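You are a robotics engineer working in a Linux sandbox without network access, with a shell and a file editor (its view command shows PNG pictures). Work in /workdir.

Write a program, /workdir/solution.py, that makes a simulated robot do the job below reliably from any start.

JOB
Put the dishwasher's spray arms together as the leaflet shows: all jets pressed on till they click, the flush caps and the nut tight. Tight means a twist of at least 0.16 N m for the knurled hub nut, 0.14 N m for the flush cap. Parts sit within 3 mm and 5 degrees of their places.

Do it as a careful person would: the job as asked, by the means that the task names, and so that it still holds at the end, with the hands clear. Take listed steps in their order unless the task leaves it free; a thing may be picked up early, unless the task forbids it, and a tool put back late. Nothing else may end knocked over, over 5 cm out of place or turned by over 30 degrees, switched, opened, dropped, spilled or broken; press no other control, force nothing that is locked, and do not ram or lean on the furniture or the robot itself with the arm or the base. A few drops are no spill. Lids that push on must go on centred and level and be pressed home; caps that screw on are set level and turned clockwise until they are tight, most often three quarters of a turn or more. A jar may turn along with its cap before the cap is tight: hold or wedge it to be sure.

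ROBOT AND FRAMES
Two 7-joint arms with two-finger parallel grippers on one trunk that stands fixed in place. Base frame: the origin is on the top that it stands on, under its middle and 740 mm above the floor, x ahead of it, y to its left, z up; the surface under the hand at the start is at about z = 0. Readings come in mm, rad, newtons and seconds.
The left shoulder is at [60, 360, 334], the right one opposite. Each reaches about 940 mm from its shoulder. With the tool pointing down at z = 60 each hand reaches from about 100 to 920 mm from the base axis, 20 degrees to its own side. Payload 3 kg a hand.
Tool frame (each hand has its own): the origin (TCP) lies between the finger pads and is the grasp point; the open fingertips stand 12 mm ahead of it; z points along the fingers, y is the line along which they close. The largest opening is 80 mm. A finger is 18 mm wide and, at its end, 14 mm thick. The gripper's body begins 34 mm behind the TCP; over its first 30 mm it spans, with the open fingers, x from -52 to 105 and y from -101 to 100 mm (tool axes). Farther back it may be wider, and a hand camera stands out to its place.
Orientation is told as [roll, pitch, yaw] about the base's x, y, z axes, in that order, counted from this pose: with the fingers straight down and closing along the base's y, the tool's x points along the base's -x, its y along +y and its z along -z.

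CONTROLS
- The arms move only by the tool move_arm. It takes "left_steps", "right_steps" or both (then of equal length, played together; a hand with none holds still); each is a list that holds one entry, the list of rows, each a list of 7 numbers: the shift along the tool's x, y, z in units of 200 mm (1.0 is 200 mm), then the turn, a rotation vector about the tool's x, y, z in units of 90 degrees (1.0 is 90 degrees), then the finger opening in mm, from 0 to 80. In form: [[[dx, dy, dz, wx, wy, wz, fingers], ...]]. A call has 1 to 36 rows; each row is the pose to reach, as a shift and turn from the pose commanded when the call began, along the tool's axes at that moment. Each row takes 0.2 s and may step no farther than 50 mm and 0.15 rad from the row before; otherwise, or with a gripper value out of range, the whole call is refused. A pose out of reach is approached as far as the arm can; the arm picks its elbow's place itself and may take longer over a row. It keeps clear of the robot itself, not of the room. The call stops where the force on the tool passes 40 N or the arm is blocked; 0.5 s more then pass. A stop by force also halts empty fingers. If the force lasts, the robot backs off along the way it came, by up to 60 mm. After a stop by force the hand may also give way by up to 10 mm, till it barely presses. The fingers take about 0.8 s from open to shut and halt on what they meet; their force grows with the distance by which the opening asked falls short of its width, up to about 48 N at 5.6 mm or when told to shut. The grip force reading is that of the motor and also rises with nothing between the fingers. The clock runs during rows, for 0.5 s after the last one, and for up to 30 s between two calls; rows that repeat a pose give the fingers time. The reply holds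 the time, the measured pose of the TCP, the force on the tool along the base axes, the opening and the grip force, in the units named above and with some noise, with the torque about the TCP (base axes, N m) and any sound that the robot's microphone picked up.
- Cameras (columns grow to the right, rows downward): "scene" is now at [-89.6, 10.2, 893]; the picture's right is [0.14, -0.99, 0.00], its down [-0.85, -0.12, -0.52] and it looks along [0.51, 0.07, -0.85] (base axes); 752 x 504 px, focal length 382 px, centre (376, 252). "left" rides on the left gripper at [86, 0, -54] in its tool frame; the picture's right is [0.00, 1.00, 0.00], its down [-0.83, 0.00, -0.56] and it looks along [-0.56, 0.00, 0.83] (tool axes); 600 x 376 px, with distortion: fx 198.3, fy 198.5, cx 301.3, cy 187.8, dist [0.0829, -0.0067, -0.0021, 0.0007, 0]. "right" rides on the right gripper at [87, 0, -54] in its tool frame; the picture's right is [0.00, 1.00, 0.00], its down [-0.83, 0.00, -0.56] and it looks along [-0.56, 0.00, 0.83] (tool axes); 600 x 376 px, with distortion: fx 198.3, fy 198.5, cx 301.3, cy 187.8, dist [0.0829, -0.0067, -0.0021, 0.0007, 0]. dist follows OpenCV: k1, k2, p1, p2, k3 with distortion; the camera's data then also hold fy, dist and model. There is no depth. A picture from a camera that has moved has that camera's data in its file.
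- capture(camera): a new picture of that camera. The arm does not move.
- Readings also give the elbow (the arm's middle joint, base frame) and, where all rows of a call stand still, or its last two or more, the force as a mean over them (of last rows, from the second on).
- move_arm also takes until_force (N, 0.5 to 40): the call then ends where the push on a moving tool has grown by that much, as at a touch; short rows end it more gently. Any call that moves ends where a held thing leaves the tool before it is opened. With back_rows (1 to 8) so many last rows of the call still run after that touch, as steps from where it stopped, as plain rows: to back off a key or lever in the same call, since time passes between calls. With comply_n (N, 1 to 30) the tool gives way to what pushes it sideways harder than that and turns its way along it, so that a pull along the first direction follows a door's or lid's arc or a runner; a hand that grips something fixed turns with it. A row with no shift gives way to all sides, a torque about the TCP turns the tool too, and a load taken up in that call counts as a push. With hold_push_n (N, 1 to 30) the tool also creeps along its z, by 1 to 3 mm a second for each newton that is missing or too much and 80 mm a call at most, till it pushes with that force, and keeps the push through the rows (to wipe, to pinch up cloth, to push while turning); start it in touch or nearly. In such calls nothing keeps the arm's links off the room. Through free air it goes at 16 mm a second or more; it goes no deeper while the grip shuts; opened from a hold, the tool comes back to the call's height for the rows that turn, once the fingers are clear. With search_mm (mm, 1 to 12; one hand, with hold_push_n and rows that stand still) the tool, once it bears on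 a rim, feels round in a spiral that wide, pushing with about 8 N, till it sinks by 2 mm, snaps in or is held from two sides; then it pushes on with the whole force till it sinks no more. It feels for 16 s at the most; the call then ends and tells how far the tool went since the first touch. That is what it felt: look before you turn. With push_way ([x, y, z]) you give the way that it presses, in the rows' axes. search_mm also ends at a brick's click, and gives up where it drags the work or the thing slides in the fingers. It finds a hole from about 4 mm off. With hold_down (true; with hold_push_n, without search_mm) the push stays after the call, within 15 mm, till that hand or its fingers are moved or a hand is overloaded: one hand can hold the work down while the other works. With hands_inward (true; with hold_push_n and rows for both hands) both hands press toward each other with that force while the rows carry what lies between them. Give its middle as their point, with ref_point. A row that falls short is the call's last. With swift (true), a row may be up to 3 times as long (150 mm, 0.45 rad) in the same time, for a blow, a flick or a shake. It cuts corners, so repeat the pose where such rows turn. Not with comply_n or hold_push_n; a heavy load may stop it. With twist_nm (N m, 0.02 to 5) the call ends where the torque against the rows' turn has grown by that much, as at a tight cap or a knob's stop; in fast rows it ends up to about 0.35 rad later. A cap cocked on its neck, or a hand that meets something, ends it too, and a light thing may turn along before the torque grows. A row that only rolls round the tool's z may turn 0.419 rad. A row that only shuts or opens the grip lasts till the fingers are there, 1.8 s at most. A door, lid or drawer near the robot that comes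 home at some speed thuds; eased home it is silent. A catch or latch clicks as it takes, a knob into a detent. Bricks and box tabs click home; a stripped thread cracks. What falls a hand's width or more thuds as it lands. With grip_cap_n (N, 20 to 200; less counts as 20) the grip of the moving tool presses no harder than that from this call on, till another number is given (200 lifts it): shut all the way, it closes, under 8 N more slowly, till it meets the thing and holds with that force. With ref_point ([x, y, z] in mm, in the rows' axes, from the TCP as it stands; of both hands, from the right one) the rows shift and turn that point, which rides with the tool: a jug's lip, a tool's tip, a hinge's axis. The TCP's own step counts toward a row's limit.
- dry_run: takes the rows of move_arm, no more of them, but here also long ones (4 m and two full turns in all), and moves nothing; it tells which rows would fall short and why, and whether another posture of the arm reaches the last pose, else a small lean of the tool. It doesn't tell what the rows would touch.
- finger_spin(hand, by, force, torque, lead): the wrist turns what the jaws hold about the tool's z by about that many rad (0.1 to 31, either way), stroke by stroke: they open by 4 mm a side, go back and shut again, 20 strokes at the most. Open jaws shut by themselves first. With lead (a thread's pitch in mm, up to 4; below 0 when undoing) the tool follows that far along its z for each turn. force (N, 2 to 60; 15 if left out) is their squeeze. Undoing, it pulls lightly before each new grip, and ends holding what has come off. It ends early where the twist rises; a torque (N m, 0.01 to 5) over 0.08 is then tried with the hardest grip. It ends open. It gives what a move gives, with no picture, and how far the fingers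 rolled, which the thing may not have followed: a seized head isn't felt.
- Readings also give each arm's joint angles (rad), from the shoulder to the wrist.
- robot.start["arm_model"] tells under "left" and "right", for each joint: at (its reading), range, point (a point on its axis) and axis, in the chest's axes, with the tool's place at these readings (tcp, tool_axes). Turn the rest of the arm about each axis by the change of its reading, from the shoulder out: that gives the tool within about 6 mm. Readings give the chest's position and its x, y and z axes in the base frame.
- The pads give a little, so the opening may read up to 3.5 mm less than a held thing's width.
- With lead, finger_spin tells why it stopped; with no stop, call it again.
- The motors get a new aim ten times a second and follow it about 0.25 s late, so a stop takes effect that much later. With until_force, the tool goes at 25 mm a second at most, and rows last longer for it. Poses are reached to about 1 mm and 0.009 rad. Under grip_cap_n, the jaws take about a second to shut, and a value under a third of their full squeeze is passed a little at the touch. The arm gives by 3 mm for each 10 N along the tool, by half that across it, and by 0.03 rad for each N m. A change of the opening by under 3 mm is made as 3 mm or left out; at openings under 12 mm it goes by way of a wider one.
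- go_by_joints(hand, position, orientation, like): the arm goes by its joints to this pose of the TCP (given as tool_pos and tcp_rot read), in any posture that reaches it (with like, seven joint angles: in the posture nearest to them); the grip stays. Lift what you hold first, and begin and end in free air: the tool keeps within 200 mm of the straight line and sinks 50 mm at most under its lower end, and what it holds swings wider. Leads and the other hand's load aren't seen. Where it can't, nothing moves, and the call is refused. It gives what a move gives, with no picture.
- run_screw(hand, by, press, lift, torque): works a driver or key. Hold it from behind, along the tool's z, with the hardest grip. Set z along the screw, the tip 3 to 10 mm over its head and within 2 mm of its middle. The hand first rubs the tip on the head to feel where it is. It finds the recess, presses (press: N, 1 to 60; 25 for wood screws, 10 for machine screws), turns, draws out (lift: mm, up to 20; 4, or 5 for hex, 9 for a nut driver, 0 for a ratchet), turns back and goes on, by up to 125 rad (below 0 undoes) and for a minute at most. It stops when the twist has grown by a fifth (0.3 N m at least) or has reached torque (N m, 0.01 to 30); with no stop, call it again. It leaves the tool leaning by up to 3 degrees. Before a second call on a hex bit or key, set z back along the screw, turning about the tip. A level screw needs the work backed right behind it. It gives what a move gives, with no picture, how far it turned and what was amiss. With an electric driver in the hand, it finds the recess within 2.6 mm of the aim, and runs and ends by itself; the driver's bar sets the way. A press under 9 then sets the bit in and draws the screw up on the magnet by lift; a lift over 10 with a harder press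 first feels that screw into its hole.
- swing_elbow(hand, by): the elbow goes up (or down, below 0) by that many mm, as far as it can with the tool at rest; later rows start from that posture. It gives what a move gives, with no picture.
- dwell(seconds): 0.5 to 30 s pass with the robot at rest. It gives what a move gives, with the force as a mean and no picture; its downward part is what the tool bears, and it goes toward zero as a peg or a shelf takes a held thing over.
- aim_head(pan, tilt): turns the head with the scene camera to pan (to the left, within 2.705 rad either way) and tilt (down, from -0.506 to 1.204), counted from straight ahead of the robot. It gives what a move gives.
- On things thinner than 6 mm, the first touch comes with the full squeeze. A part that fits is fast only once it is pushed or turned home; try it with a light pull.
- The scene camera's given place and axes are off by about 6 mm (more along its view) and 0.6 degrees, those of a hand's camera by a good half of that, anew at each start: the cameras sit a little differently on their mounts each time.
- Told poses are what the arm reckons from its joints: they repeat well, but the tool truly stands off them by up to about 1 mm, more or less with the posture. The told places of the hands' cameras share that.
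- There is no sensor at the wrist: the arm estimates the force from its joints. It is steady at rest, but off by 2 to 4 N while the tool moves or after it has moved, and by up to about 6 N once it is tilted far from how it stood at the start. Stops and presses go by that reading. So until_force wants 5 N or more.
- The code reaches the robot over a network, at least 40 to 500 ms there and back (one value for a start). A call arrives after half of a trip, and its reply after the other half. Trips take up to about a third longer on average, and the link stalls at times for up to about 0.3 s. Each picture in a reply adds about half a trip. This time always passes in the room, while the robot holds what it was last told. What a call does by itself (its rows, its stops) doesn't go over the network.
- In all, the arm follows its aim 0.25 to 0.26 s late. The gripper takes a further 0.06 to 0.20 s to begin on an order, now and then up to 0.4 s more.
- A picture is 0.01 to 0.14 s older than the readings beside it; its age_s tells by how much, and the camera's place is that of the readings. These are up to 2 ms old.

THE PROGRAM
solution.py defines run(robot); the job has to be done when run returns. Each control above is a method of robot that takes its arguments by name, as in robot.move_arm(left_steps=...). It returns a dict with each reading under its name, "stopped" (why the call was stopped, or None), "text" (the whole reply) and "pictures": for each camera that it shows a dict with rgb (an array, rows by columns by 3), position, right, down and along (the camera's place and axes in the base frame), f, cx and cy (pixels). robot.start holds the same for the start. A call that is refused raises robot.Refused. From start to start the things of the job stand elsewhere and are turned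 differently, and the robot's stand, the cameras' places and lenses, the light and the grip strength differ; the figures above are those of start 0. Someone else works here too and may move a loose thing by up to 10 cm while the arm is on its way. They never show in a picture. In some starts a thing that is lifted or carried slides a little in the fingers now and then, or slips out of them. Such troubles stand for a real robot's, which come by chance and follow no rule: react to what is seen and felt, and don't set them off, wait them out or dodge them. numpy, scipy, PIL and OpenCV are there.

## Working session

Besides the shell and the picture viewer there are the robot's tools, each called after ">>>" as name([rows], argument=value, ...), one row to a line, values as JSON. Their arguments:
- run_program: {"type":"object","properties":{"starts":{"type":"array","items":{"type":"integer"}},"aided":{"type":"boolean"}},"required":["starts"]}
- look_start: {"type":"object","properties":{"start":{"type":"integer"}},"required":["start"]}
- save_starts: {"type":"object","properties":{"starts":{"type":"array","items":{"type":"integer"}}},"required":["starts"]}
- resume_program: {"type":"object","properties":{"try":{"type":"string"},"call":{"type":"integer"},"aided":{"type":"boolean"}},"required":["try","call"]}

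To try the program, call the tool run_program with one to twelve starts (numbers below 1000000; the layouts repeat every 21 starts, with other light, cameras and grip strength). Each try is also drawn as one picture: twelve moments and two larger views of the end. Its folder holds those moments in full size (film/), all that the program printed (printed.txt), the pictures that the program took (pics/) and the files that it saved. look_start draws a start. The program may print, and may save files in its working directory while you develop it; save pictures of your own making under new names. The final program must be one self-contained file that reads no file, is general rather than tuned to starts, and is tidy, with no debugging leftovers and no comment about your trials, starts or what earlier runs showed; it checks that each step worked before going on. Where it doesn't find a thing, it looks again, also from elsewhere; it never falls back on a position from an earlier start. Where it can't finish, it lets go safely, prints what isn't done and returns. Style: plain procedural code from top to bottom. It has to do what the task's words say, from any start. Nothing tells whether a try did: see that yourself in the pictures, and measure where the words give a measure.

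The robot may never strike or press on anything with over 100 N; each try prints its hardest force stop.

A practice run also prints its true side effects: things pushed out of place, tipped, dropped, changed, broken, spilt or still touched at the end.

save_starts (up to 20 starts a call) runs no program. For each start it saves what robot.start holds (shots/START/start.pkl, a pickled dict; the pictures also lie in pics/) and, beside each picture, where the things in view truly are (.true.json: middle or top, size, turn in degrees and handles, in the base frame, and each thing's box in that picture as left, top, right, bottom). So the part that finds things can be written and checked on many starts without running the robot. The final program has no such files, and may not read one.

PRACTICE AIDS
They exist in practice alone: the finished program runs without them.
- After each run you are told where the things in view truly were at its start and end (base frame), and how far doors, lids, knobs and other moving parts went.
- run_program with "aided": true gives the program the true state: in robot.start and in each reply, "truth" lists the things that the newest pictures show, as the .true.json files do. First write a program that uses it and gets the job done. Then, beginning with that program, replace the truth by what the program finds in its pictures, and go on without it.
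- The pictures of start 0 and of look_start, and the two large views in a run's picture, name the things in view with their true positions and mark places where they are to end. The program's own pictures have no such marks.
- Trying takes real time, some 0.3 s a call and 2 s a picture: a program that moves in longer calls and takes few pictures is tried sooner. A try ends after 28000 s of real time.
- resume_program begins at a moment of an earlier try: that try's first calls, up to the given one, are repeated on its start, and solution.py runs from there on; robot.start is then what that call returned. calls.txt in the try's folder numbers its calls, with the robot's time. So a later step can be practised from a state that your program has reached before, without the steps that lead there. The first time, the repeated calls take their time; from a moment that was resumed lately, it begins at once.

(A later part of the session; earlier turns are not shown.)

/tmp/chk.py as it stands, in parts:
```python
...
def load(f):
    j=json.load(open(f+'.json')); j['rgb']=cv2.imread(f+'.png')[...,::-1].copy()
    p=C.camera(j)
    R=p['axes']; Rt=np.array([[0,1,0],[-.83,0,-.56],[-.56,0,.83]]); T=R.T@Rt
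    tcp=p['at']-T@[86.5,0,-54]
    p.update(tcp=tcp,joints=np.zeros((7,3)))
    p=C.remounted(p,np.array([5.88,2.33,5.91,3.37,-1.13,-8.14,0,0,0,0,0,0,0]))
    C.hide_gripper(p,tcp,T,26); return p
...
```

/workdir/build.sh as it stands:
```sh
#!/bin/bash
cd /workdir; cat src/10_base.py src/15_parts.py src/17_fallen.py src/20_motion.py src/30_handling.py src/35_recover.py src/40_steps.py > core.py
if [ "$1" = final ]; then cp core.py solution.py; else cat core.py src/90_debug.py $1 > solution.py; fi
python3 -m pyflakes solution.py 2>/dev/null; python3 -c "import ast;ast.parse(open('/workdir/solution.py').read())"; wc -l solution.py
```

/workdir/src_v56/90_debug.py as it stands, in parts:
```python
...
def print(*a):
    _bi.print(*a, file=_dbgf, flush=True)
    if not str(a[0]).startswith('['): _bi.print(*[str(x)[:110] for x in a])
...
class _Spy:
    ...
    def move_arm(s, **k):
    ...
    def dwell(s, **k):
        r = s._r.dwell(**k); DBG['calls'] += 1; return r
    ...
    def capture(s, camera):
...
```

View /tmp/seal176.png

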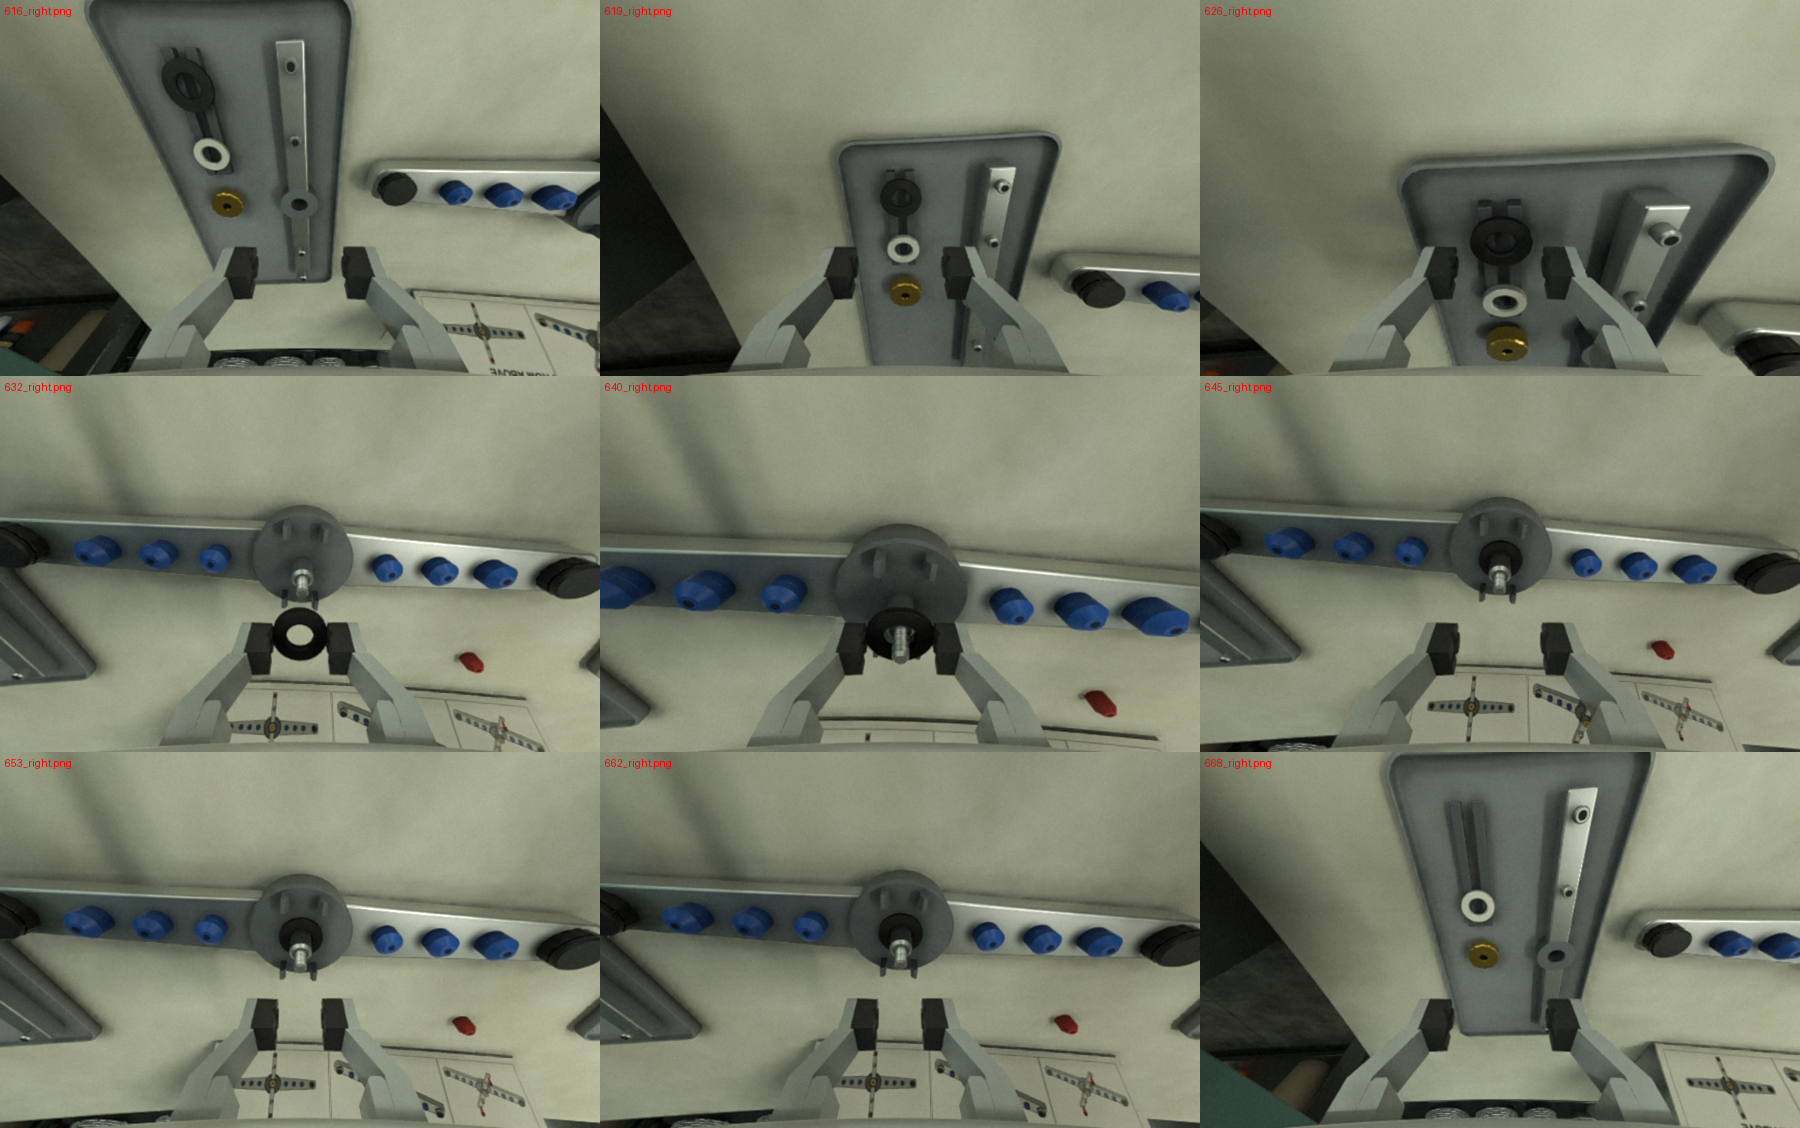

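```bash
cd /workdir && grep -nE "^def " solution.py | sed -n 1,200p | cut -c1-120; grep -n -i "seal" solution.py | cut -c1-160
```

```text
58:def unit(angle):
62:def at_height(point, z):
66:def apart(a, b):
70:def wrap(angle, period=2 * np.pi):
74:def attitude(yaw=0.0, pitch=0.0, roll=0.0):
79:def angles_of(turn):
84:def swivelled(angles, yaw):
89:def circle(radius, count):
93:def normalised(vectors):
97:def spokes(axes, count):
103:def along_arm(arm, s, z=0.0):
109:def camera(raw):
115:def remounted(pic, mount):
126:def project(pic, points):
139:def to_height(pic, points, z):
145:def hide_gripper(pic, pos, rot, width):
156:def sample(pic, image, points):
164:def top_view(pic, centre, z, half, step):
173:def mean_over(image, zone):
178:def ring_mean(image, step, inner, outer, sector=None):
188:def peaks(score, places, least, spacing, most=40):
196:def centre_bore(pic, image, guess, radius):
218:def dark_spots(pic, centre, z, half, radius):
228:def find_bores(pic, centre, z, half, radius):
235:def outline(pic, foot, rings, image, reach):
261:def match_row(pic, marks, guess, reach, stretch=0.015):
296:def spot_wash_arm(pic, near=0.0, within=500.0):
316:def solve_mount(views, arm):
334:def tinted(rgb, kind):
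339:def size_of(kind):
344:def extent(kind, lengthwise):
350:def colours(pic, points):
357:def greyish(colour):
361:def jet_kind(pic, nozzle):
374:def fit_ring(pic, kind, foot, reach=4.0):
378:def is_ring(pic, kind, foot, share, swell):
394:def sight(pic, kind, centre, half, headings=(0.0, np.pi / 2), known=False):
417:def triangulate(kind, sightings):
433:def lumpiness(pic, kind, centre, z, half):
449:def lumps(pics, kind, centre, half, heights):
460:def edges_along(pic, tint, kind, middles, axes):
468:def likeness(pic, tint, light, kind, middles, axes):
482:def floor_under(places):
488:def fit_pose(pics, kind, guess):
521:def spot_rinse_arm(pic, centre):
538:def tool(hand):
544:def opening(hand):
548:def joint_axes(hand):
558:def lean(hand, place, roll=0.0, least=0.0):
568:def raised(hand, place, angles, z):
574:def upright(hand, place, yaw=0.0):
580:def send(robot, rows, **options):
595:def fingers(robot, hand, width, **options):
600:def sink(robot, depths):
605:def twist(robot, hand, angle, lead=0.0, **options):
612:def glide(robot, hand, stops, stride, **options):
626:def go(robot, hand, place, angles, by_way_of=()):
635:def lift(robot, hand):
643:def untwist(robot, hand, most):
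658:def travel(robot, hand, place, yaw=0.0):
672:def park(robot, hand):
677:def settle(robot, hand, place, angles):
685:def lower(robot, hand, place, angles, slack=1.5, stride=4.5):
699:def look(robot, hand):
712:def wash_marks():
718:def survey_table(robot):
726:def locate_arm(robot, hand, s, stretch=0.015):
744:def confirm_arm(robot, hand):
753:def calibrate(robot, hand):
779:def hold_arm(robot, hand):
799:def reaches(hand, place):
803:def site(kind, s):
808:def on_site(kind, place, within):
812:def lies_low(kind, foot):
817:def viewpoints():
821:def hand_for(place, hand):
827:def look_down(robot, hand, kind, place, yaw=0.0):
835:def search(robot, hand, kind):
859:def look_closer(robot, hand, kind, sightings, foot):
874:def grasp(robot, hand, kind, foot, place, angles, narrowest=0.7, taller=0.0, widths=None):
898:def meets_rinse_arm(place, angles):
905:def heading_of(axis):
909:def grip_anyhow(robot, hand, kind, middle, axis):
933:def pick(robot, hand, kind, sightings):
958:def let_go(robot, hand):
966:def set_down(robot, hand, foot, yaw=0.0):
977:def before_arm(s):
982:def free_spot(out=140):
987:def take(robot, hand, kind):
1002:def fetch(robot, hand, kind):
1012:def check_load(pic, hand):
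1033:def slip_on(robot, hand, seat, entry, yaw=0.0):
1052:def feel_top(robot, hand, top, width):
1060:def press(robot, hand, shares):
1073:def is_fitted(place, pic=None):
1081:def examine(robot, hand, kind, spot):
1089:def stands(kind, middle, axis):
1094:def turn_over(robot, hand, kind, middle, axis):
1118:def stand_up(robot, hand, kind, middle, axis):
1137:def recover(robot, hand, kind):
1166:def find_rinse_arm(robot, hand, kind):
1178:def recover_rinse_arm(robot, hand, kind):
1198:def see_jet(pic, kind, s, seat):
1206:def press_jet_home(robot, kind, s, seat, shares):
1224:def fit_blue_jet(robot, s):
1238:def is_seated(robot, hand, top):
1248:def put_on(robot, hand, kind, s, rest, entry):
1268:def twist_tight(robot, hand, rest):
1278:def tighten(robot, hand, kind, s, seat, lead, turns):
1314:def look_at_nipple(robot, kind, s):
1329:def slanted(place, end):
1335:def fit_rinse_jet(robot, kind, s):
1365:def withdraw(robot, hand):
1372:def unload(robot, hand):
1379:def tidy_up(robot):
1388:def attempt(robot, name, step, *details):
1409:def plan():
1423:def begin(robot):
1431:def run(robot):
41:    "hub seal": {"rings": ((17.6, 0), (17.6, 4)), "holes": (8.4, 8.4), "tint": DARK, "tips": 0.0, "width": 33.8, "sites": (0,)},
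379:    """Whether a fitted outline has that kind's size and colour. A cap must also be told from the seal."""
389:        if pierced or fit_ring(pic, "hub seal", top - 4 * UP)[1] > share:
498:    sign = -1 if kind == "hub seal" else 1
1036:    The seal is oval in the grip and may stick once it is on the pin; it slides on when it is let go.
1039:    play = entry - 3 - seat[2] if load["kind"] == "hub seal" else 2.0
1416:    stack = ("hub seal", 28.0, SPINDLE_TOP), ("rinse arm", 32.0, SPINDLE_TOP), ("washer", 48.0, SPINDLE_TOP), ("hub nut", 60.0, STUD_TOP)
```

```bash
cd /workdir && sed -n '575,700p;955,1062p;1236,1266p;1363,1437p' solution.py
```

```text
    """The angles in which the hand travels over a place."""
    load = state[hand]["load"]
    return np.array([yaw, max(lean(hand, place), load["tilt"][1] if load else 0.0), 0.0])


def send(robot, rows, **options):
    """Plays, for each hand named, rows of (shift, turn) in its tool's axes at the opening last asked for."""
    steps = {hand + "_steps": [[np.r_[np.divide(shift, 200), np.divide(turn, np.pi / 2), state[hand]["width"]].tolist()
                                for shift, turn in rows[hand]]] for hand in rows}
    state["reply"] = robot.move_arm(**steps, **options)
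    state["snapped"] |= "snap" in str(state["reply"].get("heard"))
    for hand in rows:
        load = state[hand]["load"]
        if load and opening(hand) < 0.6 * load["width"]:
            state[hand]["load"], state["last seen"][load["kind"]] = None, tool(hand)[0]
            state["astray"].add(load["kind"])
            raise Setback(f"the {load['kind']} slipped out of the fingers")
    return state["reply"]


def fingers(robot, hand, width, **options):
    state[hand]["width"] = width
    send(robot, {hand: [(LEVEL, LEVEL)]}, **options)


def sink(robot, depths):
    """Moves each hand named straight down by its depth, in one row."""
    return send(robot, {hand: [(attitude(*tool(hand)[1]).T @ (-depth * UP), LEVEL)] for hand, depth in depths.items()})


def twist(robot, hand, angle, lead=0.0, **options):
    """Turns the tool clockwise about its own axis while it follows a thread of that lead."""
    count = int(abs(angle) / 0.41) + 1
    turns = [angle * k / count * UP for k in range(1, count + 1)]
    return send(robot, {hand: [(turn * lead / (2 * np.pi), turn) for turn in turns]}, **options)


def glide(robot, hand, stops, stride, **options):
    """Moves in straight lines through poses (place, angles), in rows no longer than the stride."""
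    poses = [tool(hand)]
    for place, angles in stops:
        start, turned = poses[-1]
        count = int(max(np.linalg.norm(place - start) / stride, np.abs(angles - turned).sum() / 0.14)) + 1
        poses += [(start + (place - start) * k / count, turned + (angles - turned) * k / count) for k in range(1, count + 1)]
    for first in range(1, len(poses), 34):
        here, axes = tool(hand)[0], attitude(*tool(hand)[1])
        rows = [(axes.T @ (p - here), Rotation.from_matrix(axes.T @ attitude(*a)).as_rotvec()) for p, a in poses[first:first + 34]]
        if send(robot, {hand: rows}, **options)["stopped"]:
            break


def go(robot, hand, place, angles, by_way_of=()):
    glide(robot, hand, [*by_way_of, (place, angles)], 42.0)
    if not state["reply"]["stopped"] and 6 < np.linalg.norm(tool(hand)[0] - place) and tool(hand)[0][2] > TRAVEL - 20:
        glide(robot, hand, [(place, angles)], 20.0)
    state["bumps"] += bool(state["reply"]["stopped"])
    if state["reply"]["stopped"] or np.linalg.norm(tool(hand)[0] - place) > 6:
        raise Setback(f"the {hand} hand did not get to {np.round(place)}: {state['reply']['stopped'] or 'out of reach'}")


def lift(robot, hand):
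    """Rises to the travel height, and turns no more than it must till the fingers are clear."""
    place, angles = tool(hand)
    if place[2] < TRAVEL - 20:
        top = at_height(place, TRAVEL)
        go(robot, hand, top, upright(hand, top), [raised(hand, place, angles, max(place[2] + 15, 55))])


def untwist(robot, hand, most):
    """Goes back to the plain posture, high over the table, if the upper arm is rolled by more than that or the wrist is flipped."""
    joints = state["reply"][hand + "_joint angles"]
    if abs(joints[2]) > most or abs(joints[4]) > 1.9:
        place = at_height(tool(hand)[0], HIGH)
        angles = upright(hand, place)
        glide(robot, hand, [(place, angles)], 42.0)
        plain = [wrap(joints[0] + joints[2]), joints[1] * np.cos(joints[2]), 0, joints[3], 0, 0.6, joints[6] + joints[4]]
        try:
            state["reply"] = robot.go_by_joints(hand=hand, position=place.tolist(), orientation=[0.0, float(angles[1]), 0.0],
                                                like=list(map(float, plain)))
        except robot.Refused:
            state["reply"] = robot.swing_elbow(hand=hand, by=300)


def travel(robot, hand, place, yaw=0.0):
    """Goes to a place at or over the travel height, with the elbow up."""
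    lift(robot, hand)
    angles = upright(hand, place, yaw)
    if np.linalg.norm(tool(hand)[0] - place) > 3 or np.abs(tool(hand)[1] - angles).max() > 0.03:
        untwist(robot, hand, 1.3)
        if abs(state["reply"][hand + "_joint angles"][2]) > 0.8:
            state["reply"] = robot.swing_elbow(hand=hand, by=300)
        start, turned = tool(hand)
        shares = np.linspace(0, 1, int(apart(start, place) / 120) + 2)[1:-1]
        way = [(start + (place - start) * share, turned[0] + (yaw - turned[0]) * share) for share in shares]
        go(robot, hand, place, angles, [(point, upright(hand, point, turn)) for point, turn in way])


def park(robot, hand):
    travel(robot, hand, np.array([385, (state["arm"][1] + state["table y"]) / 2 + 470 * SIDE[hand], HIGH]))
    untwist(robot, hand, 0.6)


def settle(robot, hand, place, angles):
    """Corrects what the joints' friction has left over of a move to this pose."""
    for _ in range(4):
        if apart(tool(hand)[0], place) < 0.35 and abs(tool(hand)[0][2] - place[2]) < 1.0:
            break
        go(robot, hand, place, angles)


def lower(robot, hand, place, angles, slack=1.5, stride=4.5):
    """Lowers the tool gently toward a pose and tells how far above it the tool came to rest.

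    A touch more than slack above the pose is tried again more slowly, since the force reading can mislead.
    """
    while True:
        before = tool(hand)[0][2]
        glide(robot, hand, [(place, angles)], stride, until_force=7)
        short = tool(hand)[0][2] - place[2]
        if short < slack or before - tool(hand)[0][2] < 1.0:
            return short
        stride = 2.0


def look(robot, hand):
    """A new picture of the hand's camera, taken once the arm has come to rest."""
        state[hand]["load"]["home"] = foot, angles[0]


def let_go(robot, hand):
    """Opens the fingers a little and lifts the hand off."""
    state[hand].update({"load": None, "holds arm": False})
    if state[hand]["width"] < opening(hand) - 5:
        fingers(robot, hand, min(80, opening(hand) + 8))
    lift(robot, hand)


def set_down(robot, hand, foot, yaw=0.0):
    """Sets the held part down at that place."""
    load = state[hand]["load"]
    place, angles = foot - load["offset"], swivelled(load["tilt"], yaw)
    travel(robot, hand, at_height(place, TRAVEL), yaw)
    lower(robot, hand, place + 10 * UP, angles)
    lower(robot, hand, place - 1.5 * UP, angles, slack=5, stride=2.0)
    state["last seen"][load["kind"]] = foot
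    let_go(robot, hand)


def before_arm(s):
    """A place on the table between the robot and the wash arm."""
    return along_arm(state["arm"], s) - [130, 0, 0]


def free_spot(out=140):
    """Such a place that both hands reach, clear of the hub."""
    return before_arm(out if state["arm"][1] < -30 else -out)


def take(robot, hand, kind):
    """Grips a loose part, if possible with that hand, and tells with which. One that has gone astray is recovered first."""
    found = (recover_rinse_arm if kind == "rinse arm" else recover)(robot, hand, kind) if kind in state["astray"] else None
    try:
        finder, sightings = search(robot, hand, kind)
        pick(robot, finder, kind, sightings)
    except Setback:
        if found is None:
            raise
        finder, state["last seen"][kind] = hand_for(found, hand), found
        grip_anyhow(robot, finder, kind, found, UP)
    state["astray"].discard(kind)
    return finder


def fetch(robot, hand, kind):
    """Gets a part into that hand. One that is gripped off its middle, or by the other hand, goes by way of the table."""
    for _ in range(3):
        finder = take(robot, hand, kind)
        if finder == hand and abs(state[hand]["load"]["offset"][0]) < 3:
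            return
        set_down(robot, finder, free_spot())
    raise Setback(f"the {hand} hand gets no good grip on the {kind}")


def check_load(pic, hand):
    """Makes sure by the picture that the part has not slid in the fingers.

    They centre it sideways, so a sideways offset in the picture is the camera's: it goes into the mount and into the aim.
    """
    load, (place, angles) = state[hand]["load"], tool(hand)
    kind, height = load["kind"], size_of(load["kind"])[1]
    mark = [-72, 0, RINSE_HEIGHT] if kind == "rinse arm" else height * UP
    mark = place + attitude(*angles) @ attitude(*load["tilt"]).T @ (load["offset"] + mark)
    if kind == "rinse arm" or "jet" in kind:
        seen = find_bores(pic, mark, mark[2], 10, BORE if kind == "rinse arm" else NOZZLE)
        if seen and apart(seen[0], mark + [0.7, 0, 0]) > 4.5:
            raise Setback(f"the {kind} has slid in the fingers")
    else:
        foot, share, _ = fit_ring(pic, kind, mark - height * UP)
        seen = [foot] if share > 0.15 else []
    if seen and kind != "rinse arm" and apart(seen[0], mark) < 3.5:
        load["offset"][1] = 0.6 * (seen[0] - mark)[1]
        state[hand]["mount"][0] -= load["offset"][1]


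def slip_on(robot, hand, seat, entry, yaw=0.0):
    """Lowers the held part over the pin whose top is at the height entry, down to its seat.

    The seal is oval in the grip and may stick once it is on the pin; it slides on when it is let go.
    """
    load = state[hand]["load"]
    play = entry - 3 - seat[2] if load["kind"] == "hub seal" else 2.0
    place, angles = seat - load["offset"], swivelled(load["tilt"], yaw)
    above = place + (entry + 2.5 - seat[2]) * UP
    if lower(robot, hand, above, angles) < 2.5:
        settle(robot, hand, above, angles)
    confirm_arm(robot, hand)
    if lower(robot, hand, place, angles, slack=2.0, stride=2.0) > play:
        send(robot, {hand: [(LEVEL, LEVEL)] * 2}, hold_push_n=8, search_mm=3, push_way=(attitude(*angles).T @ -UP).tolist())
        if lower(robot, hand, at_height(tool(hand)[0], place[2]), angles, slack=2.0, stride=2.0) > max(play, (entry - seat[2]) / 3):
            state["astray"].add(load["kind"])
            raise Setback(f"the {load['kind']} does not go on")


def feel_top(robot, hand, top, width):
    """Touches a part from above with the fingertips that far apart; tells how much higher than top it is."""
    state[hand]["width"] = width
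    travel(robot, hand, at_height(top, TRAVEL))
    lower(robot, hand, top + (TIP + 6) * UP, LEVEL)
    return lower(robot, hand, top + (TIP - 4) * UP, LEVEL, slack=5, stride=1.5) - 4


def press(robot, hand, shares):
    """Presses down harder and harder till a snap has been heard; each hand named travels its share."""
    depth = 0.0


def is_seated(robot, hand, top):
    """Feels whether a part's top is at that place. One that hangs on its pin is touched again, since a touch can free it."""
    for _ in range(3):
        excess = feel_top(robot, hand, top, 22)
        lift(robot, hand)
        if excess < 1.8:
            break
    return abs(excess) < 1.8


def put_on(robot, hand, kind, s, rest, entry):
    """Puts a part loosely on the neck or the hub at s, where its foot is to rest at that height."""
    height = size_of(kind)[1]
    if (kind, s) not in state["on"] and apart(state["last seen"][kind], along_arm(state["arm"], s)) > 15:
        fetch(robot, hand, kind)
        pic, bores = locate_arm(robot, hand, s)
        check_load(pic, hand)
        seat = at_height(bores.get(s, along_arm(state["arm"], s)), rest + 1.0 * (height < 6))
        slip_on(robot, hand, seat, entry, yaw=(state["arm"][2] - np.pi / 2) * (kind == "rinse arm"))
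        let_go(robot, hand)
    state["on"].add((kind, s))
    pic, _ = locate_arm(robot, hand, s)
    beside = kind == "rinse arm" and not find_bores(pic, site("white jet", -72), RINSE_TOP + 7.5, 8, BORE)
    if beside or not is_seated(robot, hand, along_arm(state["arm"], s, rest + height)):
        state["on"].discard((kind, s))
        state["astray"].add(kind)
        state["last seen"][kind] = along_arm(state["arm"], s) - [30, 0, 0]
        raise Setback("it is not in its place")

# ---------------------------------------------------------------- the job

def withdraw(robot, hand):
    """Parks a hand; it keeps a part that it carries."""
    if not state[hand]["load"]:
        let_go(robot, hand)
    park(robot, hand)


def unload(robot, hand):
    load = state[hand]["load"]
    if load:
        set_down(robot, hand, *load["home"])
        park(robot, hand)


def tidy_up(robot):
    """Gets both hands clear and sets down what they carry. Each is tried twice, since one arm can block the other."""
    for action, hand in itertools.product((withdraw, withdraw, unload, unload), HANDS):
        try:
            action(robot, hand)
        except (Setback, robot.Refused) as trouble:
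            print(f"while clearing the hands: {trouble}")


def attempt(robot, name, step, *details):
    """Does a step and tells whether it got done.

    It starts afresh after each setback, unless the hands keep bumping into things. After three setbacks any part may have fallen.
    """
    state.update(bumps=0, snapped=False)
    for setbacks in range(10):
        if setbacks >= 3:
            state["astray"].update(PARTS)
        try:
            step(robot, *details)
            state["astray"].clear()
            return True
        except (Setback, robot.Refused) as trouble:
            print(f"{name}: {trouble}")
            tidy_up(robot)
        if state["bumps"] > 4:
            break
    return False


def plan():
    """The steps in the leaflet's order, as (name, function, its arguments)."""
    steps = [(f"calibrate the {hand} camera", calibrate, hand) for hand in ("right", "left")]
    steps += [(f"press on the blue jet at {s} mm", fit_blue_jet, s) for s in WASH_NIPPLES]
    for hand, s in zip(("right", "left"), NECKS):
        steps += [(f"put on the {hand} flush cap", put_on, hand, "flush cap", s, 24.0, NECK_TOP),
                  (f"tighten the {hand} flush cap", tighten, hand, "flush cap", s, BAR_TOP, 2.0, 2.0)]
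    stack = ("hub seal", 28.0, SPINDLE_TOP), ("rinse arm", 32.0, SPINDLE_TOP), ("washer", 48.0, SPINDLE_TOP), ("hub nut", 60.0, STUD_TOP)
    steps += [(f"put on the {kind}", put_on, "right", kind, 0, rest, entry) for kind, rest, entry in stack]
    steps += [("tighten the hub nut", tighten, "right", "hub nut", 0, 52.0, 1.25, 6.4)]
    steps += [(f"press on the {kind} at {s} mm", fit_rinse_jet, kind, s) for kind in ("white jet", "red jet") for s in PARTS[kind]["sites"]]
    return steps


def begin(robot):
    arm = spot_wash_arm(camera(robot.start["pictures"]["scene"]))
    state.update({"reply": robot.start, "model": robot.start["arm_model"], "arm": arm, "table y": arm[1], "on": set(), "astray": set(),
                  "last seen": {kind: (400, arm[1] + (340 if "jet" in kind else -340)) for kind in PARTS}})
    for hand in HANDS:
        state[hand] = {"width": 80, "mount": np.zeros(13), "rise": 0.0, "load": None, "holds arm": False}


def run(robot):
    begin(robot)
    steps = plan()
    while steps and attempt(robot, *steps[0]):
        steps.pop(0)
    tidy_up(robot)
    print("Not done: " + "; ".join(step[0] for step in steps) if steps else "The spray arms are assembled.")
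```

```bash
cd /workdir && cat runs/056_start176/pics/645_right.json | head -40; head -5 runs/056_start176/calls.txt; wc -l runs/056_start176/calls.txt; ls runs/056_start176/pics/*.png | wc -l; grep -c capture runs/056_start176/calls.txt; grep -v -E "move_arm$|dwell$|capture$" runs/056_start176/calls.txt | head -30; ls; ls runs | tail -16
```

```text
{"position": [350.0, -36.9, 164.5], "right": [-0.0055, 1.0, -0.003], "down": [0.8281, 0.0062, 0.5606], "along": [0.5605, 0.0006, -0.8281], "f": 198.3, "cx": 301.3, "cy": 187.8, "fy": 198.5, "dist": [0.0829, -0.0067, -0.0021, 0.0007, 0], "model": "radial", "age_s": 0.1}1 2.8 s move_arm
2 5.3 s move_arm
3 6.5 s dwell
4 6.8 s capture
5 8.2 s move_arm
1059 runs/056_start176/calls.txt
182
179
385 532.4 s go_by_joints
__pycache__
build.sh
cal0_left6.npy
cal0_left9.npy
cal0_right6.npy
cal0_right9.npy
cases.py
core.py
drop_exp.py
ev.sh
final_v36.py
final_v46.py
final_v48.py
final_v53.py
final_v56.py
geo1.py
geo2.py
geo3.py
hang_exp.py
inject.py
ld.py
leaf.py
leafpos.py
lib0.py
mkres.py
mont.py
motion0.py
pics
picsat.py
pr.sh
rim_exp.py
rinse_exp.py
runs
seal_exp.py
shots
solution.py
src
src_v14
src_v19
src_v21
src_v23
src_v32
src_v34
src_v36
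src_v42
src_v44
src_v46
src_v48
src_v53
src_v56
start0
stray.py
sub.py
t1.py
t10.py
t11.py
t12.py
t13.py
t14.py
t15.py
t16.py
t17.py
t18.py
t19.py
t2.py
t3.py
t4.py
t5.py
t6.py
t7.py
t8.py
t9.py
v
w_exp.py
053_start174
053_start175
054_start166
055_start166
056_start176
056_start177
056_start178
056_start179
056_start180
056_start181
056_start182
056_start183
056_start184
056_start185
056_start186
056_start187
```

```bash
cd /workdir && cat mkres.py | head -50; python3 - <<'E'
import glob,os,json
pics=sorted(glob.glob('runs/056_start176/pics/*.png'), key=lambda f:int(os.path.basename(f).split('_')[0]))
pics=[p for p in pics if int(os.path.basename(p).split('_')[0])>0]
calls=[l.split() for l in open('runs/056_start176/calls.txt')]
caps=[c for c in calls if c[-1]=='capture']
print(len(pics),len(caps))
for p,c in zip(pics,caps):
    n=int(os.path.basename(p).split('_')[0])
    if 620<=n<=672: print(p,c, json.load(open(p[:-4]+'.json'))['position'])
E
```

```text
"""usage: mkres.py RUN 'step name' [extra.py]  -> builds solution.py that restores the state saved at that step"""
import sys,pickle,base64,subprocess
run,name=sys.argv[1:3]
S=pickle.load(open(f'runs/{run}/saved.pkl','rb'))
name=[k for k in S if name in k][0]
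call,st=S[name]
txt=f'''
import base64 as _b
_ST=_pickle.loads(_b.b64decode({base64.b64encode(pickle.dumps(st))!r}))
_begin=begin
def begin(robot):
    state.update(_ST); state['reply']=robot.start; DBG['calls']={call}
    if 'after_restore' in globals(): after_restore(robot)
_plan=plan
def plan():
    p=_plan(); k=[s[0] for s in p].index({name!r}); return p[k:][:globals().get('NSTEPS',99)]
'''
if len(sys.argv)>3: txt+=open(sys.argv[3]).read()
open('/tmp/res.py','w').write(txt)
subprocess.run(['./build.sh','/tmp/res.py'])
print(run,name,'call',call)
179 179
runs/056_start176/pics/626_right.png ['574', '836.2', 's', 'capture'] [254.6, -419.3, 97.3]
runs/056_start176/pics/632_right.png ['580', '846.2', 's', 'capture'] [356.9, -38.4, 171.4]
runs/056_start176/pics/640_right.png ['587', '855.1', 's', 'capture'] [353.6, -38.6, 125.2]
runs/056_start176/pics/645_right.png ['592', '863.0', 's', 'capture'] [350.0, -36.9, 164.5]
runs/056_start176/pics/653_right.png ['600', '880.6', 's', 'capture'] [349.0, -37.4, 162.6]
runs/056_start176/pics/662_right.png ['608', '898.1', 's', 'capture'] [351.9, -37.1, 163.0]
runs/056_start176/pics/668_right.png ['614', '910.3', 's', 'capture'] [312.7, -395.9, 183.5]
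runs/056_start176/pics/671_right.png ['617', '913.8', 's', 'capture'] [313.0, -337.1, 184.5]
```

```bash
cd /workdir && sed -n 585,612p runs/056_start176/calls.txt; sed -n 14,56p solution.py; sed -n '536,572p;700,710p;726,752p' solution.py
```

```text
585 853.6 s move_arm
586 854.9 s dwell
587 855.1 s capture
588 858.4 s move_arm
589 860.1 s move_arm
590 861.6 s move_arm
591 862.8 s dwell
592 863.0 s capture
593 867.0 s move_arm
594 869.1 s move_arm
595 870.1 s move_arm
596 871.5 s move_arm
597 875.2 s move_arm
598 879.1 s move_arm
599 880.4 s dwell
600 880.6 s capture
601 884.4 s move_arm
602 886.5 s move_arm
603 887.4 s move_arm
604 888.8 s move_arm
605 892.5 s move_arm
606 896.5 s move_arm
607 897.8 s dwell
608 898.1 s capture
609 902.1 s move_arm
610 904.3 s move_arm
611 905.6 s move_arm
612 908.8 s move_arm
SIDE = {"left": 1, "right": -1}
OTHER = {"left": "right", "right": "left"}
UP = np.array([0.0, 0.0, 1.0])
TOOL_DOWN = np.diag([-1.0, 1.0, -1.0])
LEVEL = np.zeros(3)
CROSSWISE = np.array([0.0, 0.0, np.pi / 2])
TIP, FINGER, WRIST, WRIST_LINK = 12.4, 14.0, 207.0, 88.0
SHOULDER = {"left": np.array([60.0, 360.0, 334.0]), "right": np.array([60.0, -360.0, 334.0])}
FOLDED, NEAREST, FARTHEST = 226.0, 155.0, 770.0
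TRAVEL, HIGH, SLANT = 110.0, 220.0, 0.45

WASH_NIPPLES, NECKS, RINSE_NIPPLES = (-154, -112, -70, 70, 112, 154), (-208, 208), (-124, -72, 72, 124)
BAR_TOP, NIPPLE_TOP, NECK_TOP, RINSE_TOP, SPINDLE_TOP, STUD_TOP = 20.0, 27.5, 28.5, 48.0, 50.0, 68.0
RINSE_HEIGHT, NOZZLE, BORE = 23.5, 2.3, 2.8
SUPPORTS, TRAY_RIM = (0.0, 4.0, 12.0), 12.0

# rings: silhouette as (radius, height); holes: radius of the hole in its foot and in its top; tint: mix of log colours in which
# it is bright; tips: fingertip height over its foot when gripped; width: opening when gripped; sites: its places along the arm
DARK, BRIGHT = (-1 / 3,) * 3, (1 / 3,) * 3
RINSE_JET = {"rings": ((9, 0), (9, 11), (4.5, 17)), "holes": (5.7, NOZZLE), "tips": 4.5, "width": 17.3}
PARTS = {
    "blue jet": {"rings": ((10.5, 0), (10.5, 11), (4.5, 17)), "holes": (5.7, NOZZLE), "tint": (-1, 0, 1), "tips": 4.5, "width": 19.8,
                 "sites": WASH_NIPPLES},
    "white jet": dict(RINSE_JET, tint=BRIGHT, sites=(-72, 72)),
    "red jet": dict(RINSE_JET, tint=(1, -1, 0), sites=(124, -124)),
    "flush cap": {"rings": ((15.7, 0), (15.7, 6), (14.7, 13), (13.7, 14)), "holes": (12, 0), "tint": DARK, "tips": 3.0, "width": 30.7,
                  "sites": NECKS},
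    "hub seal": {"rings": ((17.6, 0), (17.6, 4)), "holes": (8.4, 8.4), "tint": DARK, "tips": 0.0, "width": 33.8, "sites": (0,)},
    "rinse arm": {"rings": ((20, 0), (20, 16)), "holes": (8, 8), "tint": DARK, "tips": 8.5, "width": 39.6, "sites": (0,)},
    "washer": {"rings": ((15, 0), (15, 4)), "holes": (8, 8), "tint": BRIGHT, "tips": 0.0, "width": 29.0, "sites": (0,)},
    "hub nut": {"rings": ((13, 0), (16.2, 6.5), (16.2, 14)), "holes": (4.2, 4.2), "tint": (0.5, 0.5, -1), "tips": 4.0, "width": 33.1,
                "sites": (0,)},
}
COLOURED = ("blue jet", "red jet", "hub nut")

state = {}


class Setback(Exception):
    """A step did not go as planned."""


# ---------------------------------------------------------------- geometry
# ---------------------------------------------------------------- moving

def tool(hand):
    """The hand's measured place and its angles (yaw, pitch, roll)."""
    reply = state["reply"]
    return np.array(reply[hand + "_tool_pos"]), angles_of(Rotation.from_euler("xyz", reply[hand + "_tcp_rot"]))


def opening(hand):
    return state["reply"][hand + "_gripper_width"]


def joint_axes(hand):
    """The axes of the arm's joints as it stands, and how far the TCP moves for each rad of each joint."""
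    model = state["model"][hand]
    points, axes = np.array(model["point"] + [model["tcp"]]), np.array(model["axis"])
    for k, change in enumerate(np.subtract(state["reply"][hand + "_joint angles"], model["at"])):
        turn = Rotation.from_rotvec(change * axes[k])
        points[k:], axes[k:] = points[k] + turn.apply(points[k:] - points[k]), turn.apply(axes[k:])
    return axes, np.cross(axes, points[-1] - points[:-1])


def lean(hand, place, roll=0.0, least=0.0):
    """The least pitch that keeps the wrist so far from the shoulder that the elbow stays short of its stop."""
    for pitch in np.arange(least, 0.6, 0.02):
        back = -attitude(0, pitch, roll)[:, 2]
        wrist = place + WRIST * back - SHOULDER[hand]
        if np.hypot(wrist @ back, np.linalg.norm(np.cross(wrist, back)) - WRIST_LINK) > FOLDED:
            break
    return pitch


def raised(hand, place, angles, z):
    """The pose over that one at the height z, pitched further if the elbow needs it there."""
    high = at_height(place, z)
    return high, np.array([angles[0], max(angles[1], lean(hand, high, angles[2])), angles[2]])

    """A new picture of the hand's camera, taken once the arm has come to rest."""
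    state["reply"] = robot.dwell(seconds=0.5)
    (place, angles), (joints, levers) = tool(hand), joint_axes(hand)
    pic = dict(camera(robot.capture(camera=hand)["pictures"][hand]), tcp=place, joints=joints, levers=levers)
    pic = remounted(pic, state[hand]["mount"])
    pic["at"] -= state[hand]["rise"] * UP
    hide_gripper(pic, place, attitude(*angles), opening(hand))
    return pic


# ---------------------------------------------------------------- the wash arm
def locate_arm(robot, hand, s, stretch=0.015):
    """Looks at the wash arm from over the place s along it. Returns the picture and the bores seen, by their place."""
    misses = 0
    for _ in range(7):
        over = along_arm(state["arm"], s * (misses != 1), TRAVEL + 50 * (misses == 1))
        travel(robot, hand, over)
        pic = look(robot, hand)
        found = match_row(pic, wash_marks(), state["arm"], 115, stretch)
        if found:
            state["arm"] = found[0]
            if misses != 1 and apart(along_arm(state["arm"], s), over) < 8:
                return pic, {mark[0]: bore for mark, bore in found[1]}
        misses = 0 if found else misses + 1
        if misses == 2:
            survey_table(robot)
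    raise Setback("the wash arm is not to be seen")


def confirm_arm(robot, hand):
    """Makes sure by a picture from where the hand is that the wash arm has not been moved."""
    pic = look(robot, hand)
    marks = [(along_arm(state["arm"], s), z, radius) for s, z, radius in wash_marks()]
    marks += [(along_arm(state["arm"] - CROSSWISE, s), RINSE_TOP + 17, NOZZLE) for kind, s in state["on"] if kind == "white jet"]
    if not any(find_bores(pic, place, z, 3, radius) for place, z, radius in marks):
        raise Setback("the wash arm is no longer where it was seen")
```

```bash
cd /workdir && cat > solution.py <<'E'
def run(robot):
    print(robot.start["text"])
    r = robot.dwell(seconds=1.0)
    print(r["text"])
    robot.capture(camera="right")
    robot.capture(camera="scene")
E
```

```text
(no output)
```

>>> resume_program(try="056_start176", call=594)

```text
start 176: the program ran to its end; ended at 872 s after 3 calls; force stops 0; side effects: sa seal is still touched; picture: runs/057_start176/film.png
truly, at the start (base frame, mm): wash arm middle [441.0, -38.0, 34.0], turned -93.0 degrees; hub seal middle [338.0, -418.0, 14.0], turned -88.0 degrees; rinse arm middle [447.0, -337.0, 15.0], turned -88.0 degrees; bearing washer middle [392.0, -416.0, 14.0], turned -88.0 degrees; knurled hub nut middle [450.0, -414.0, 11.0], turned -88.0 degrees; blue wash jet middle [316.0, 380.0, 13.0], turned -85.0 degrees; blue wash jet middle [525.0, 183.0, 9.0], turned 20.0 degrees; blue wash jet middle [373.0, 385.0, 13.0], turned -85.0 degrees; blue wash jet middle [380.0, 292.0, 13.0], turned 132.0 degrees; blue wash jet middle [430.0, 390.0, 13.0], turned -85.0 degrees; blue wash jet middle [540.0, 226.0, 9.0], turned 9.0 degrees; flush cap middle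 [510.0, -412.0, 11.0], turned -88.0 degrees; flush cap middle [568.0, -410.0, 11.0], turned -88.0 degrees; red rinse jet middle [488.0, 395.0, 13.0], turned -85.0 degrees; white rinse jet middle [531.0, 303.0, 13.0], turned 160.0 degrees; white rinse jet middle [545.0, 399.0, 13.0], turned -85.0 degrees
truly, at the end (base frame, mm): wash arm middle [438.0, -37.0, 34.0], turned -94.0 degrees; hub seal middle [438.0, -37.0, 30.0], turned -88.0 degrees; rinse arm middle [447.0, -337.0, 15.0], turned -88.0 degrees; bearing washer middle [392.0, -416.0, 14.0], turned -88.0 degrees; knurled hub nut middle [450.0, -414.0, 11.0], turned -88.0 degrees; blue wash jet middle [430.0, -149.0, 29.0], turned -83.0 degrees; blue wash jet middle [449.0, 116.0, 29.0], turned 20.0 degrees; blue wash jet middle [433.0, -107.0, 29.0], turned -86.0 degrees; blue wash jet middle [427.0, -191.0, 29.0], turned 133.0 degrees; blue wash jet middle [443.0, 33.0, 29.0], turned -85.0 degrees; blue wash jet middle [446.0, 74.0, 29.0], turned 11.0 degrees; flush cap middle [423.0, -245.0, 27.0], turned -89.0 degrees; flush cap middle [453.0, 170.0, 27.0], turned -88.0 degrees; red rinse jet middle [487.0, 398.0, 13.0], turned -85.0 degrees; white rinse jet middle [530.0, 306.0, 13.0], turned 160.0 degrees; white rinse jet middle [545.0, 402.0, 13.0], turned -85.0 degrees
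t: 869.1
left_tool_pos: [385.0, 422.7, 220.1]
left_tcp_rot: [0.002, 0.005, -0.002]
left_wrist_force: [0.8, 0.6, 1.0]
left_torque: [-0.19, -0.09, 0.02]
left_gripper_width: 22.1
left_gripper_force: 0.3
left_joint angles: [-0.162, -0.501, -0.03, 2.887, -0.024, 0.759, -0.173]
left_elbow: [-19.0, 349.8, 651.1]
right_tool_pos: [437.8, -36.8, 44.6]
right_tcp_rot: [0.0, -0.002, 0.0]
right_wrist_force: [0.2, -1.5, 1.4]
right_torque: [-0.08, 0.11, 0.19]
right_gripper_width: 21.8
right_gripper_force: 0.0
right_joint angles: [0.532, 0.433, 0.148, 2.381, -0.19, 0.339, 0.846]
right_elbow: [232.1, -244.9, 586.9]
right joints allow a turn about the tool's z of: [2.094, -5.061]
chest position: [0.2, 0.0, 334.0]
chest axes: [[1.0, 0.0, 0.0], [0.0, 1.0, 0.0], [0.0, 0.0, 1.0]]
head pan, tilt: [-0.073, 1.031]
stopped in row 7 (right hand): the force on the tool changed by as much as was asked; the commanded pose now lies on the row's line, as far along as the tool got
t: 870.9
left_tool_pos: [385.0, 422.7, 220.1]
left_tcp_rot: [0.002, 0.005, 0.0]
left_wrist_force: [0.8, 0.6, 1.0]
left_mean force: [0.82, 0.65, 1.04]
left_torque: [-0.19, -0.09, 0.02]
left_gripper_width: 22.1
left_gripper_force: 0.1
left_joint angles: [-0.162, -0.501, -0.03, 2.887, -0.024, 0.759, -0.173]
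left_elbow: [-19.0, 349.8, 651.1]
right_tool_pos: [437.8, -36.8, 44.6]
right_tcp_rot: [0.0, -0.002, 0.0]
right_wrist_force: [-0.1, -1.5, 1.1]
right_mean force: [-0.05, -1.49, 1.09]
right_torque: [-0.09, 0.1, 0.2]
right_gripper_width: 22.1
right_gripper_force: 0.1
right_joint angles: [0.532, 0.433, 0.148, 2.381, -0.19, 0.337, 0.846]
right_elbow: [232.1, -244.9, 586.9]
chest position: [0.2, 0.0, 334.0]
chest axes: [[1.0, 0.0, 0.0], [0.0, 1.0, 0.0], [0.0, 0.0, 1.0]]
head pan, tilt: [-0.073, 1.031]
```

>>> resume_program(try="056_start176", call=595)

```text
start 176: the program ran to its end; ended at 873 s after 3 calls; force stops 1, the hardest at 40 N; side effects: none; picture: runs/058_start176/film.png
truly, at the start (base frame, mm): wash arm middle [441.0, -38.0, 34.0], turned -93.0 degrees; hub seal middle [338.0, -418.0, 14.0], turned -88.0 degrees; rinse arm middle [447.0, -337.0, 15.0], turned -88.0 degrees; bearing washer middle [392.0, -416.0, 14.0], turned -88.0 degrees; knurled hub nut middle [450.0, -414.0, 11.0], turned -88.0 degrees; blue wash jet middle [316.0, 380.0, 13.0], turned -85.0 degrees; blue wash jet middle [525.0, 183.0, 9.0], turned 20.0 degrees; blue wash jet middle [373.0, 385.0, 13.0], turned -85.0 degrees; blue wash jet middle [380.0, 292.0, 13.0], turned 132.0 degrees; blue wash jet middle [430.0, 390.0, 13.0], turned -85.0 degrees; blue wash jet middle [540.0, 226.0, 9.0], turned 9.0 degrees; flush cap middle [510.0, -412.0, 11.0], turned -88.0 degrees; flush cap middle [568.0, -410.0, 11.0], turned -88.0 degrees; red rinse jet middle [488.0, 395.0, 13.0], turned -85.0 degrees; white rinse jet middle [531.0, 303.0, 13.0], turned 160.0 degrees; white rinse jet middle [545.0, 399.0, 13.0], turned -85.0 degrees
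truly, at the end (base frame, mm): wash arm middle [438.0, -37.0, 34.0], turned -94.0 degrees; hub seal middle [438.0, -37.0, 30.0], turned -88.0 degrees; rinse arm middle [447.0, -337.0, 15.0], turned -88.0 degrees; bearing washer middle [392.0, -416.0, 14.0], turned -88.0 degrees; knurled hub nut middle [450.0, -414.0, 11.0], turned -88.0 degrees; blue wash jet middle [430.0, -149.0, 29.0], turned -83.0 degrees; blue wash jet middle [449.0, 116.0, 29.0], turned 20.0 degrees; blue wash jet middle [433.0, -107.0, 29.0], turned -86.0 degrees; blue wash jet middle [427.0, -191.0, 29.0], turned 133.0 degrees; blue wash jet middle [443.0, 33.0, 29.0], turned -85.0 degrees; blue wash jet middle [446.0, 74.0, 29.0], turned 11.0 degrees; flush cap middle [423.0, -245.0, 27.0], turned -89.0 degrees; flush cap middle [453.0, 170.0, 27.0], turned -88.0 degrees; red rinse jet middle [487.0, 398.0, 13.0], turned -85.0 degrees; white rinse jet middle [530.0, 306.0, 13.0], turned 160.0 degrees; white rinse jet middle [545.0, 402.0, 13.0], turned -85.0 degrees
t: 870.1
left_tool_pos: [385.1, 422.7, 220.1]
left_tcp_rot: [0.002, 0.005, 0.0]
left_wrist_force: [0.8, 0.6, 1.1]
left_torque: [-0.19, -0.08, 0.03]
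left_gripper_width: 22.1
left_gripper_force: 0.3
left_joint angles: [-0.162, -0.501, -0.03, 2.887, -0.024, 0.759, -0.173]
left_elbow: [-19.0, 349.8, 651.1]
right_tool_pos: [437.8, -36.7, 44.9]
right_tcp_rot: [0.0, -0.002, 0.0]
right_wrist_force: [0.5, 0.0, -0.2]
right_torque: [-0.02, 0.09, 0.1]
right_gripper_width: 22.1
right_gripper_force: 0.0
right_joint angles: [0.532, 0.431, 0.148, 2.381, -0.19, 0.339, 0.846]
right_elbow: [232.1, -244.9, 586.9]
right joints allow a turn about the tool's z of: [2.094, -5.061]
chest position: [0.2, 0.0, 334.0]
chest axes: [[1.0, 0.0, 0.0], [0.0, 1.0, 0.0], [0.0, 0.0, 1.0]]
head pan, tilt: [-0.073, 1.031]
stops so far: 1, the hardest at 40 N
stopped in row 2 (right hand): the force on the tool passed its limit at 40 N (the readings are from after the stop); the commanded pose is now the measured one
t: 871.9
left_tool_pos: [385.1, 422.7, 220.1]
left_tcp_rot: [0.002, 0.005, -0.002]
left_wrist_force: [0.8, 0.6, 1.0]
left_mean force: [0.81, 0.65, 1.03]
left_torque: [-0.19, -0.08, 0.03]
left_gripper_width: 22.1
left_gripper_force: 0.1
left_joint angles: [-0.162, -0.501, -0.03, 2.887, -0.024, 0.759, -0.173]
left_elbow: [-19.0, 349.8, 651.1]
right_tool_pos: [437.7, -36.9, 44.7]
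right_tcp_rot: [0.0, -0.002, 0.0]
right_wrist_force: [0.3, 0.0, -0.3]
right_mean force: [0.34, -0.05, -0.25]
right_torque: [-0.03, 0.08, 0.09]
right_gripper_width: 22.1
right_gripper_force: 0.1
right_joint angles: [0.532, 0.431, 0.147, 2.381, -0.19, 0.337, 0.846]
right_elbow: [232.1, -244.9, 586.9]
chest position: [0.2, 0.0, 334.0]
chest axes: [[1.0, 0.0, 0.0], [0.0, 1.0, 0.0], [0.0, 0.0, 1.0]]
head pan, tilt: [-0.073, 1.031]
stops so far: 1, the hardest at 40 N
```

```bash
cd /workdir && cp final_v56.py solution.py && cmp final_v56.py solution.py && echo restored
```

```text
restored
```

```bash
cd /workdir && cat > solution.py <<'E'
def show(tag, r):
    print(tag, r["right_tool_pos"], r["right_wrist_force"], r["right_torque"], r["right_gripper_width"], r["stopped"], r.get("heard"))

def run(robot):
    show("start", robot.start)
    robot.capture(camera="right")
    for k in range(10):
        r = robot.move_arm(right_steps=[[[0, 0, -2 / 200, 0, 0, 0, 22]]])
        show(k, r)
        if k in (1, 4, 9):
            robot.capture(camera="right")
E
```

```text
(no output)
```

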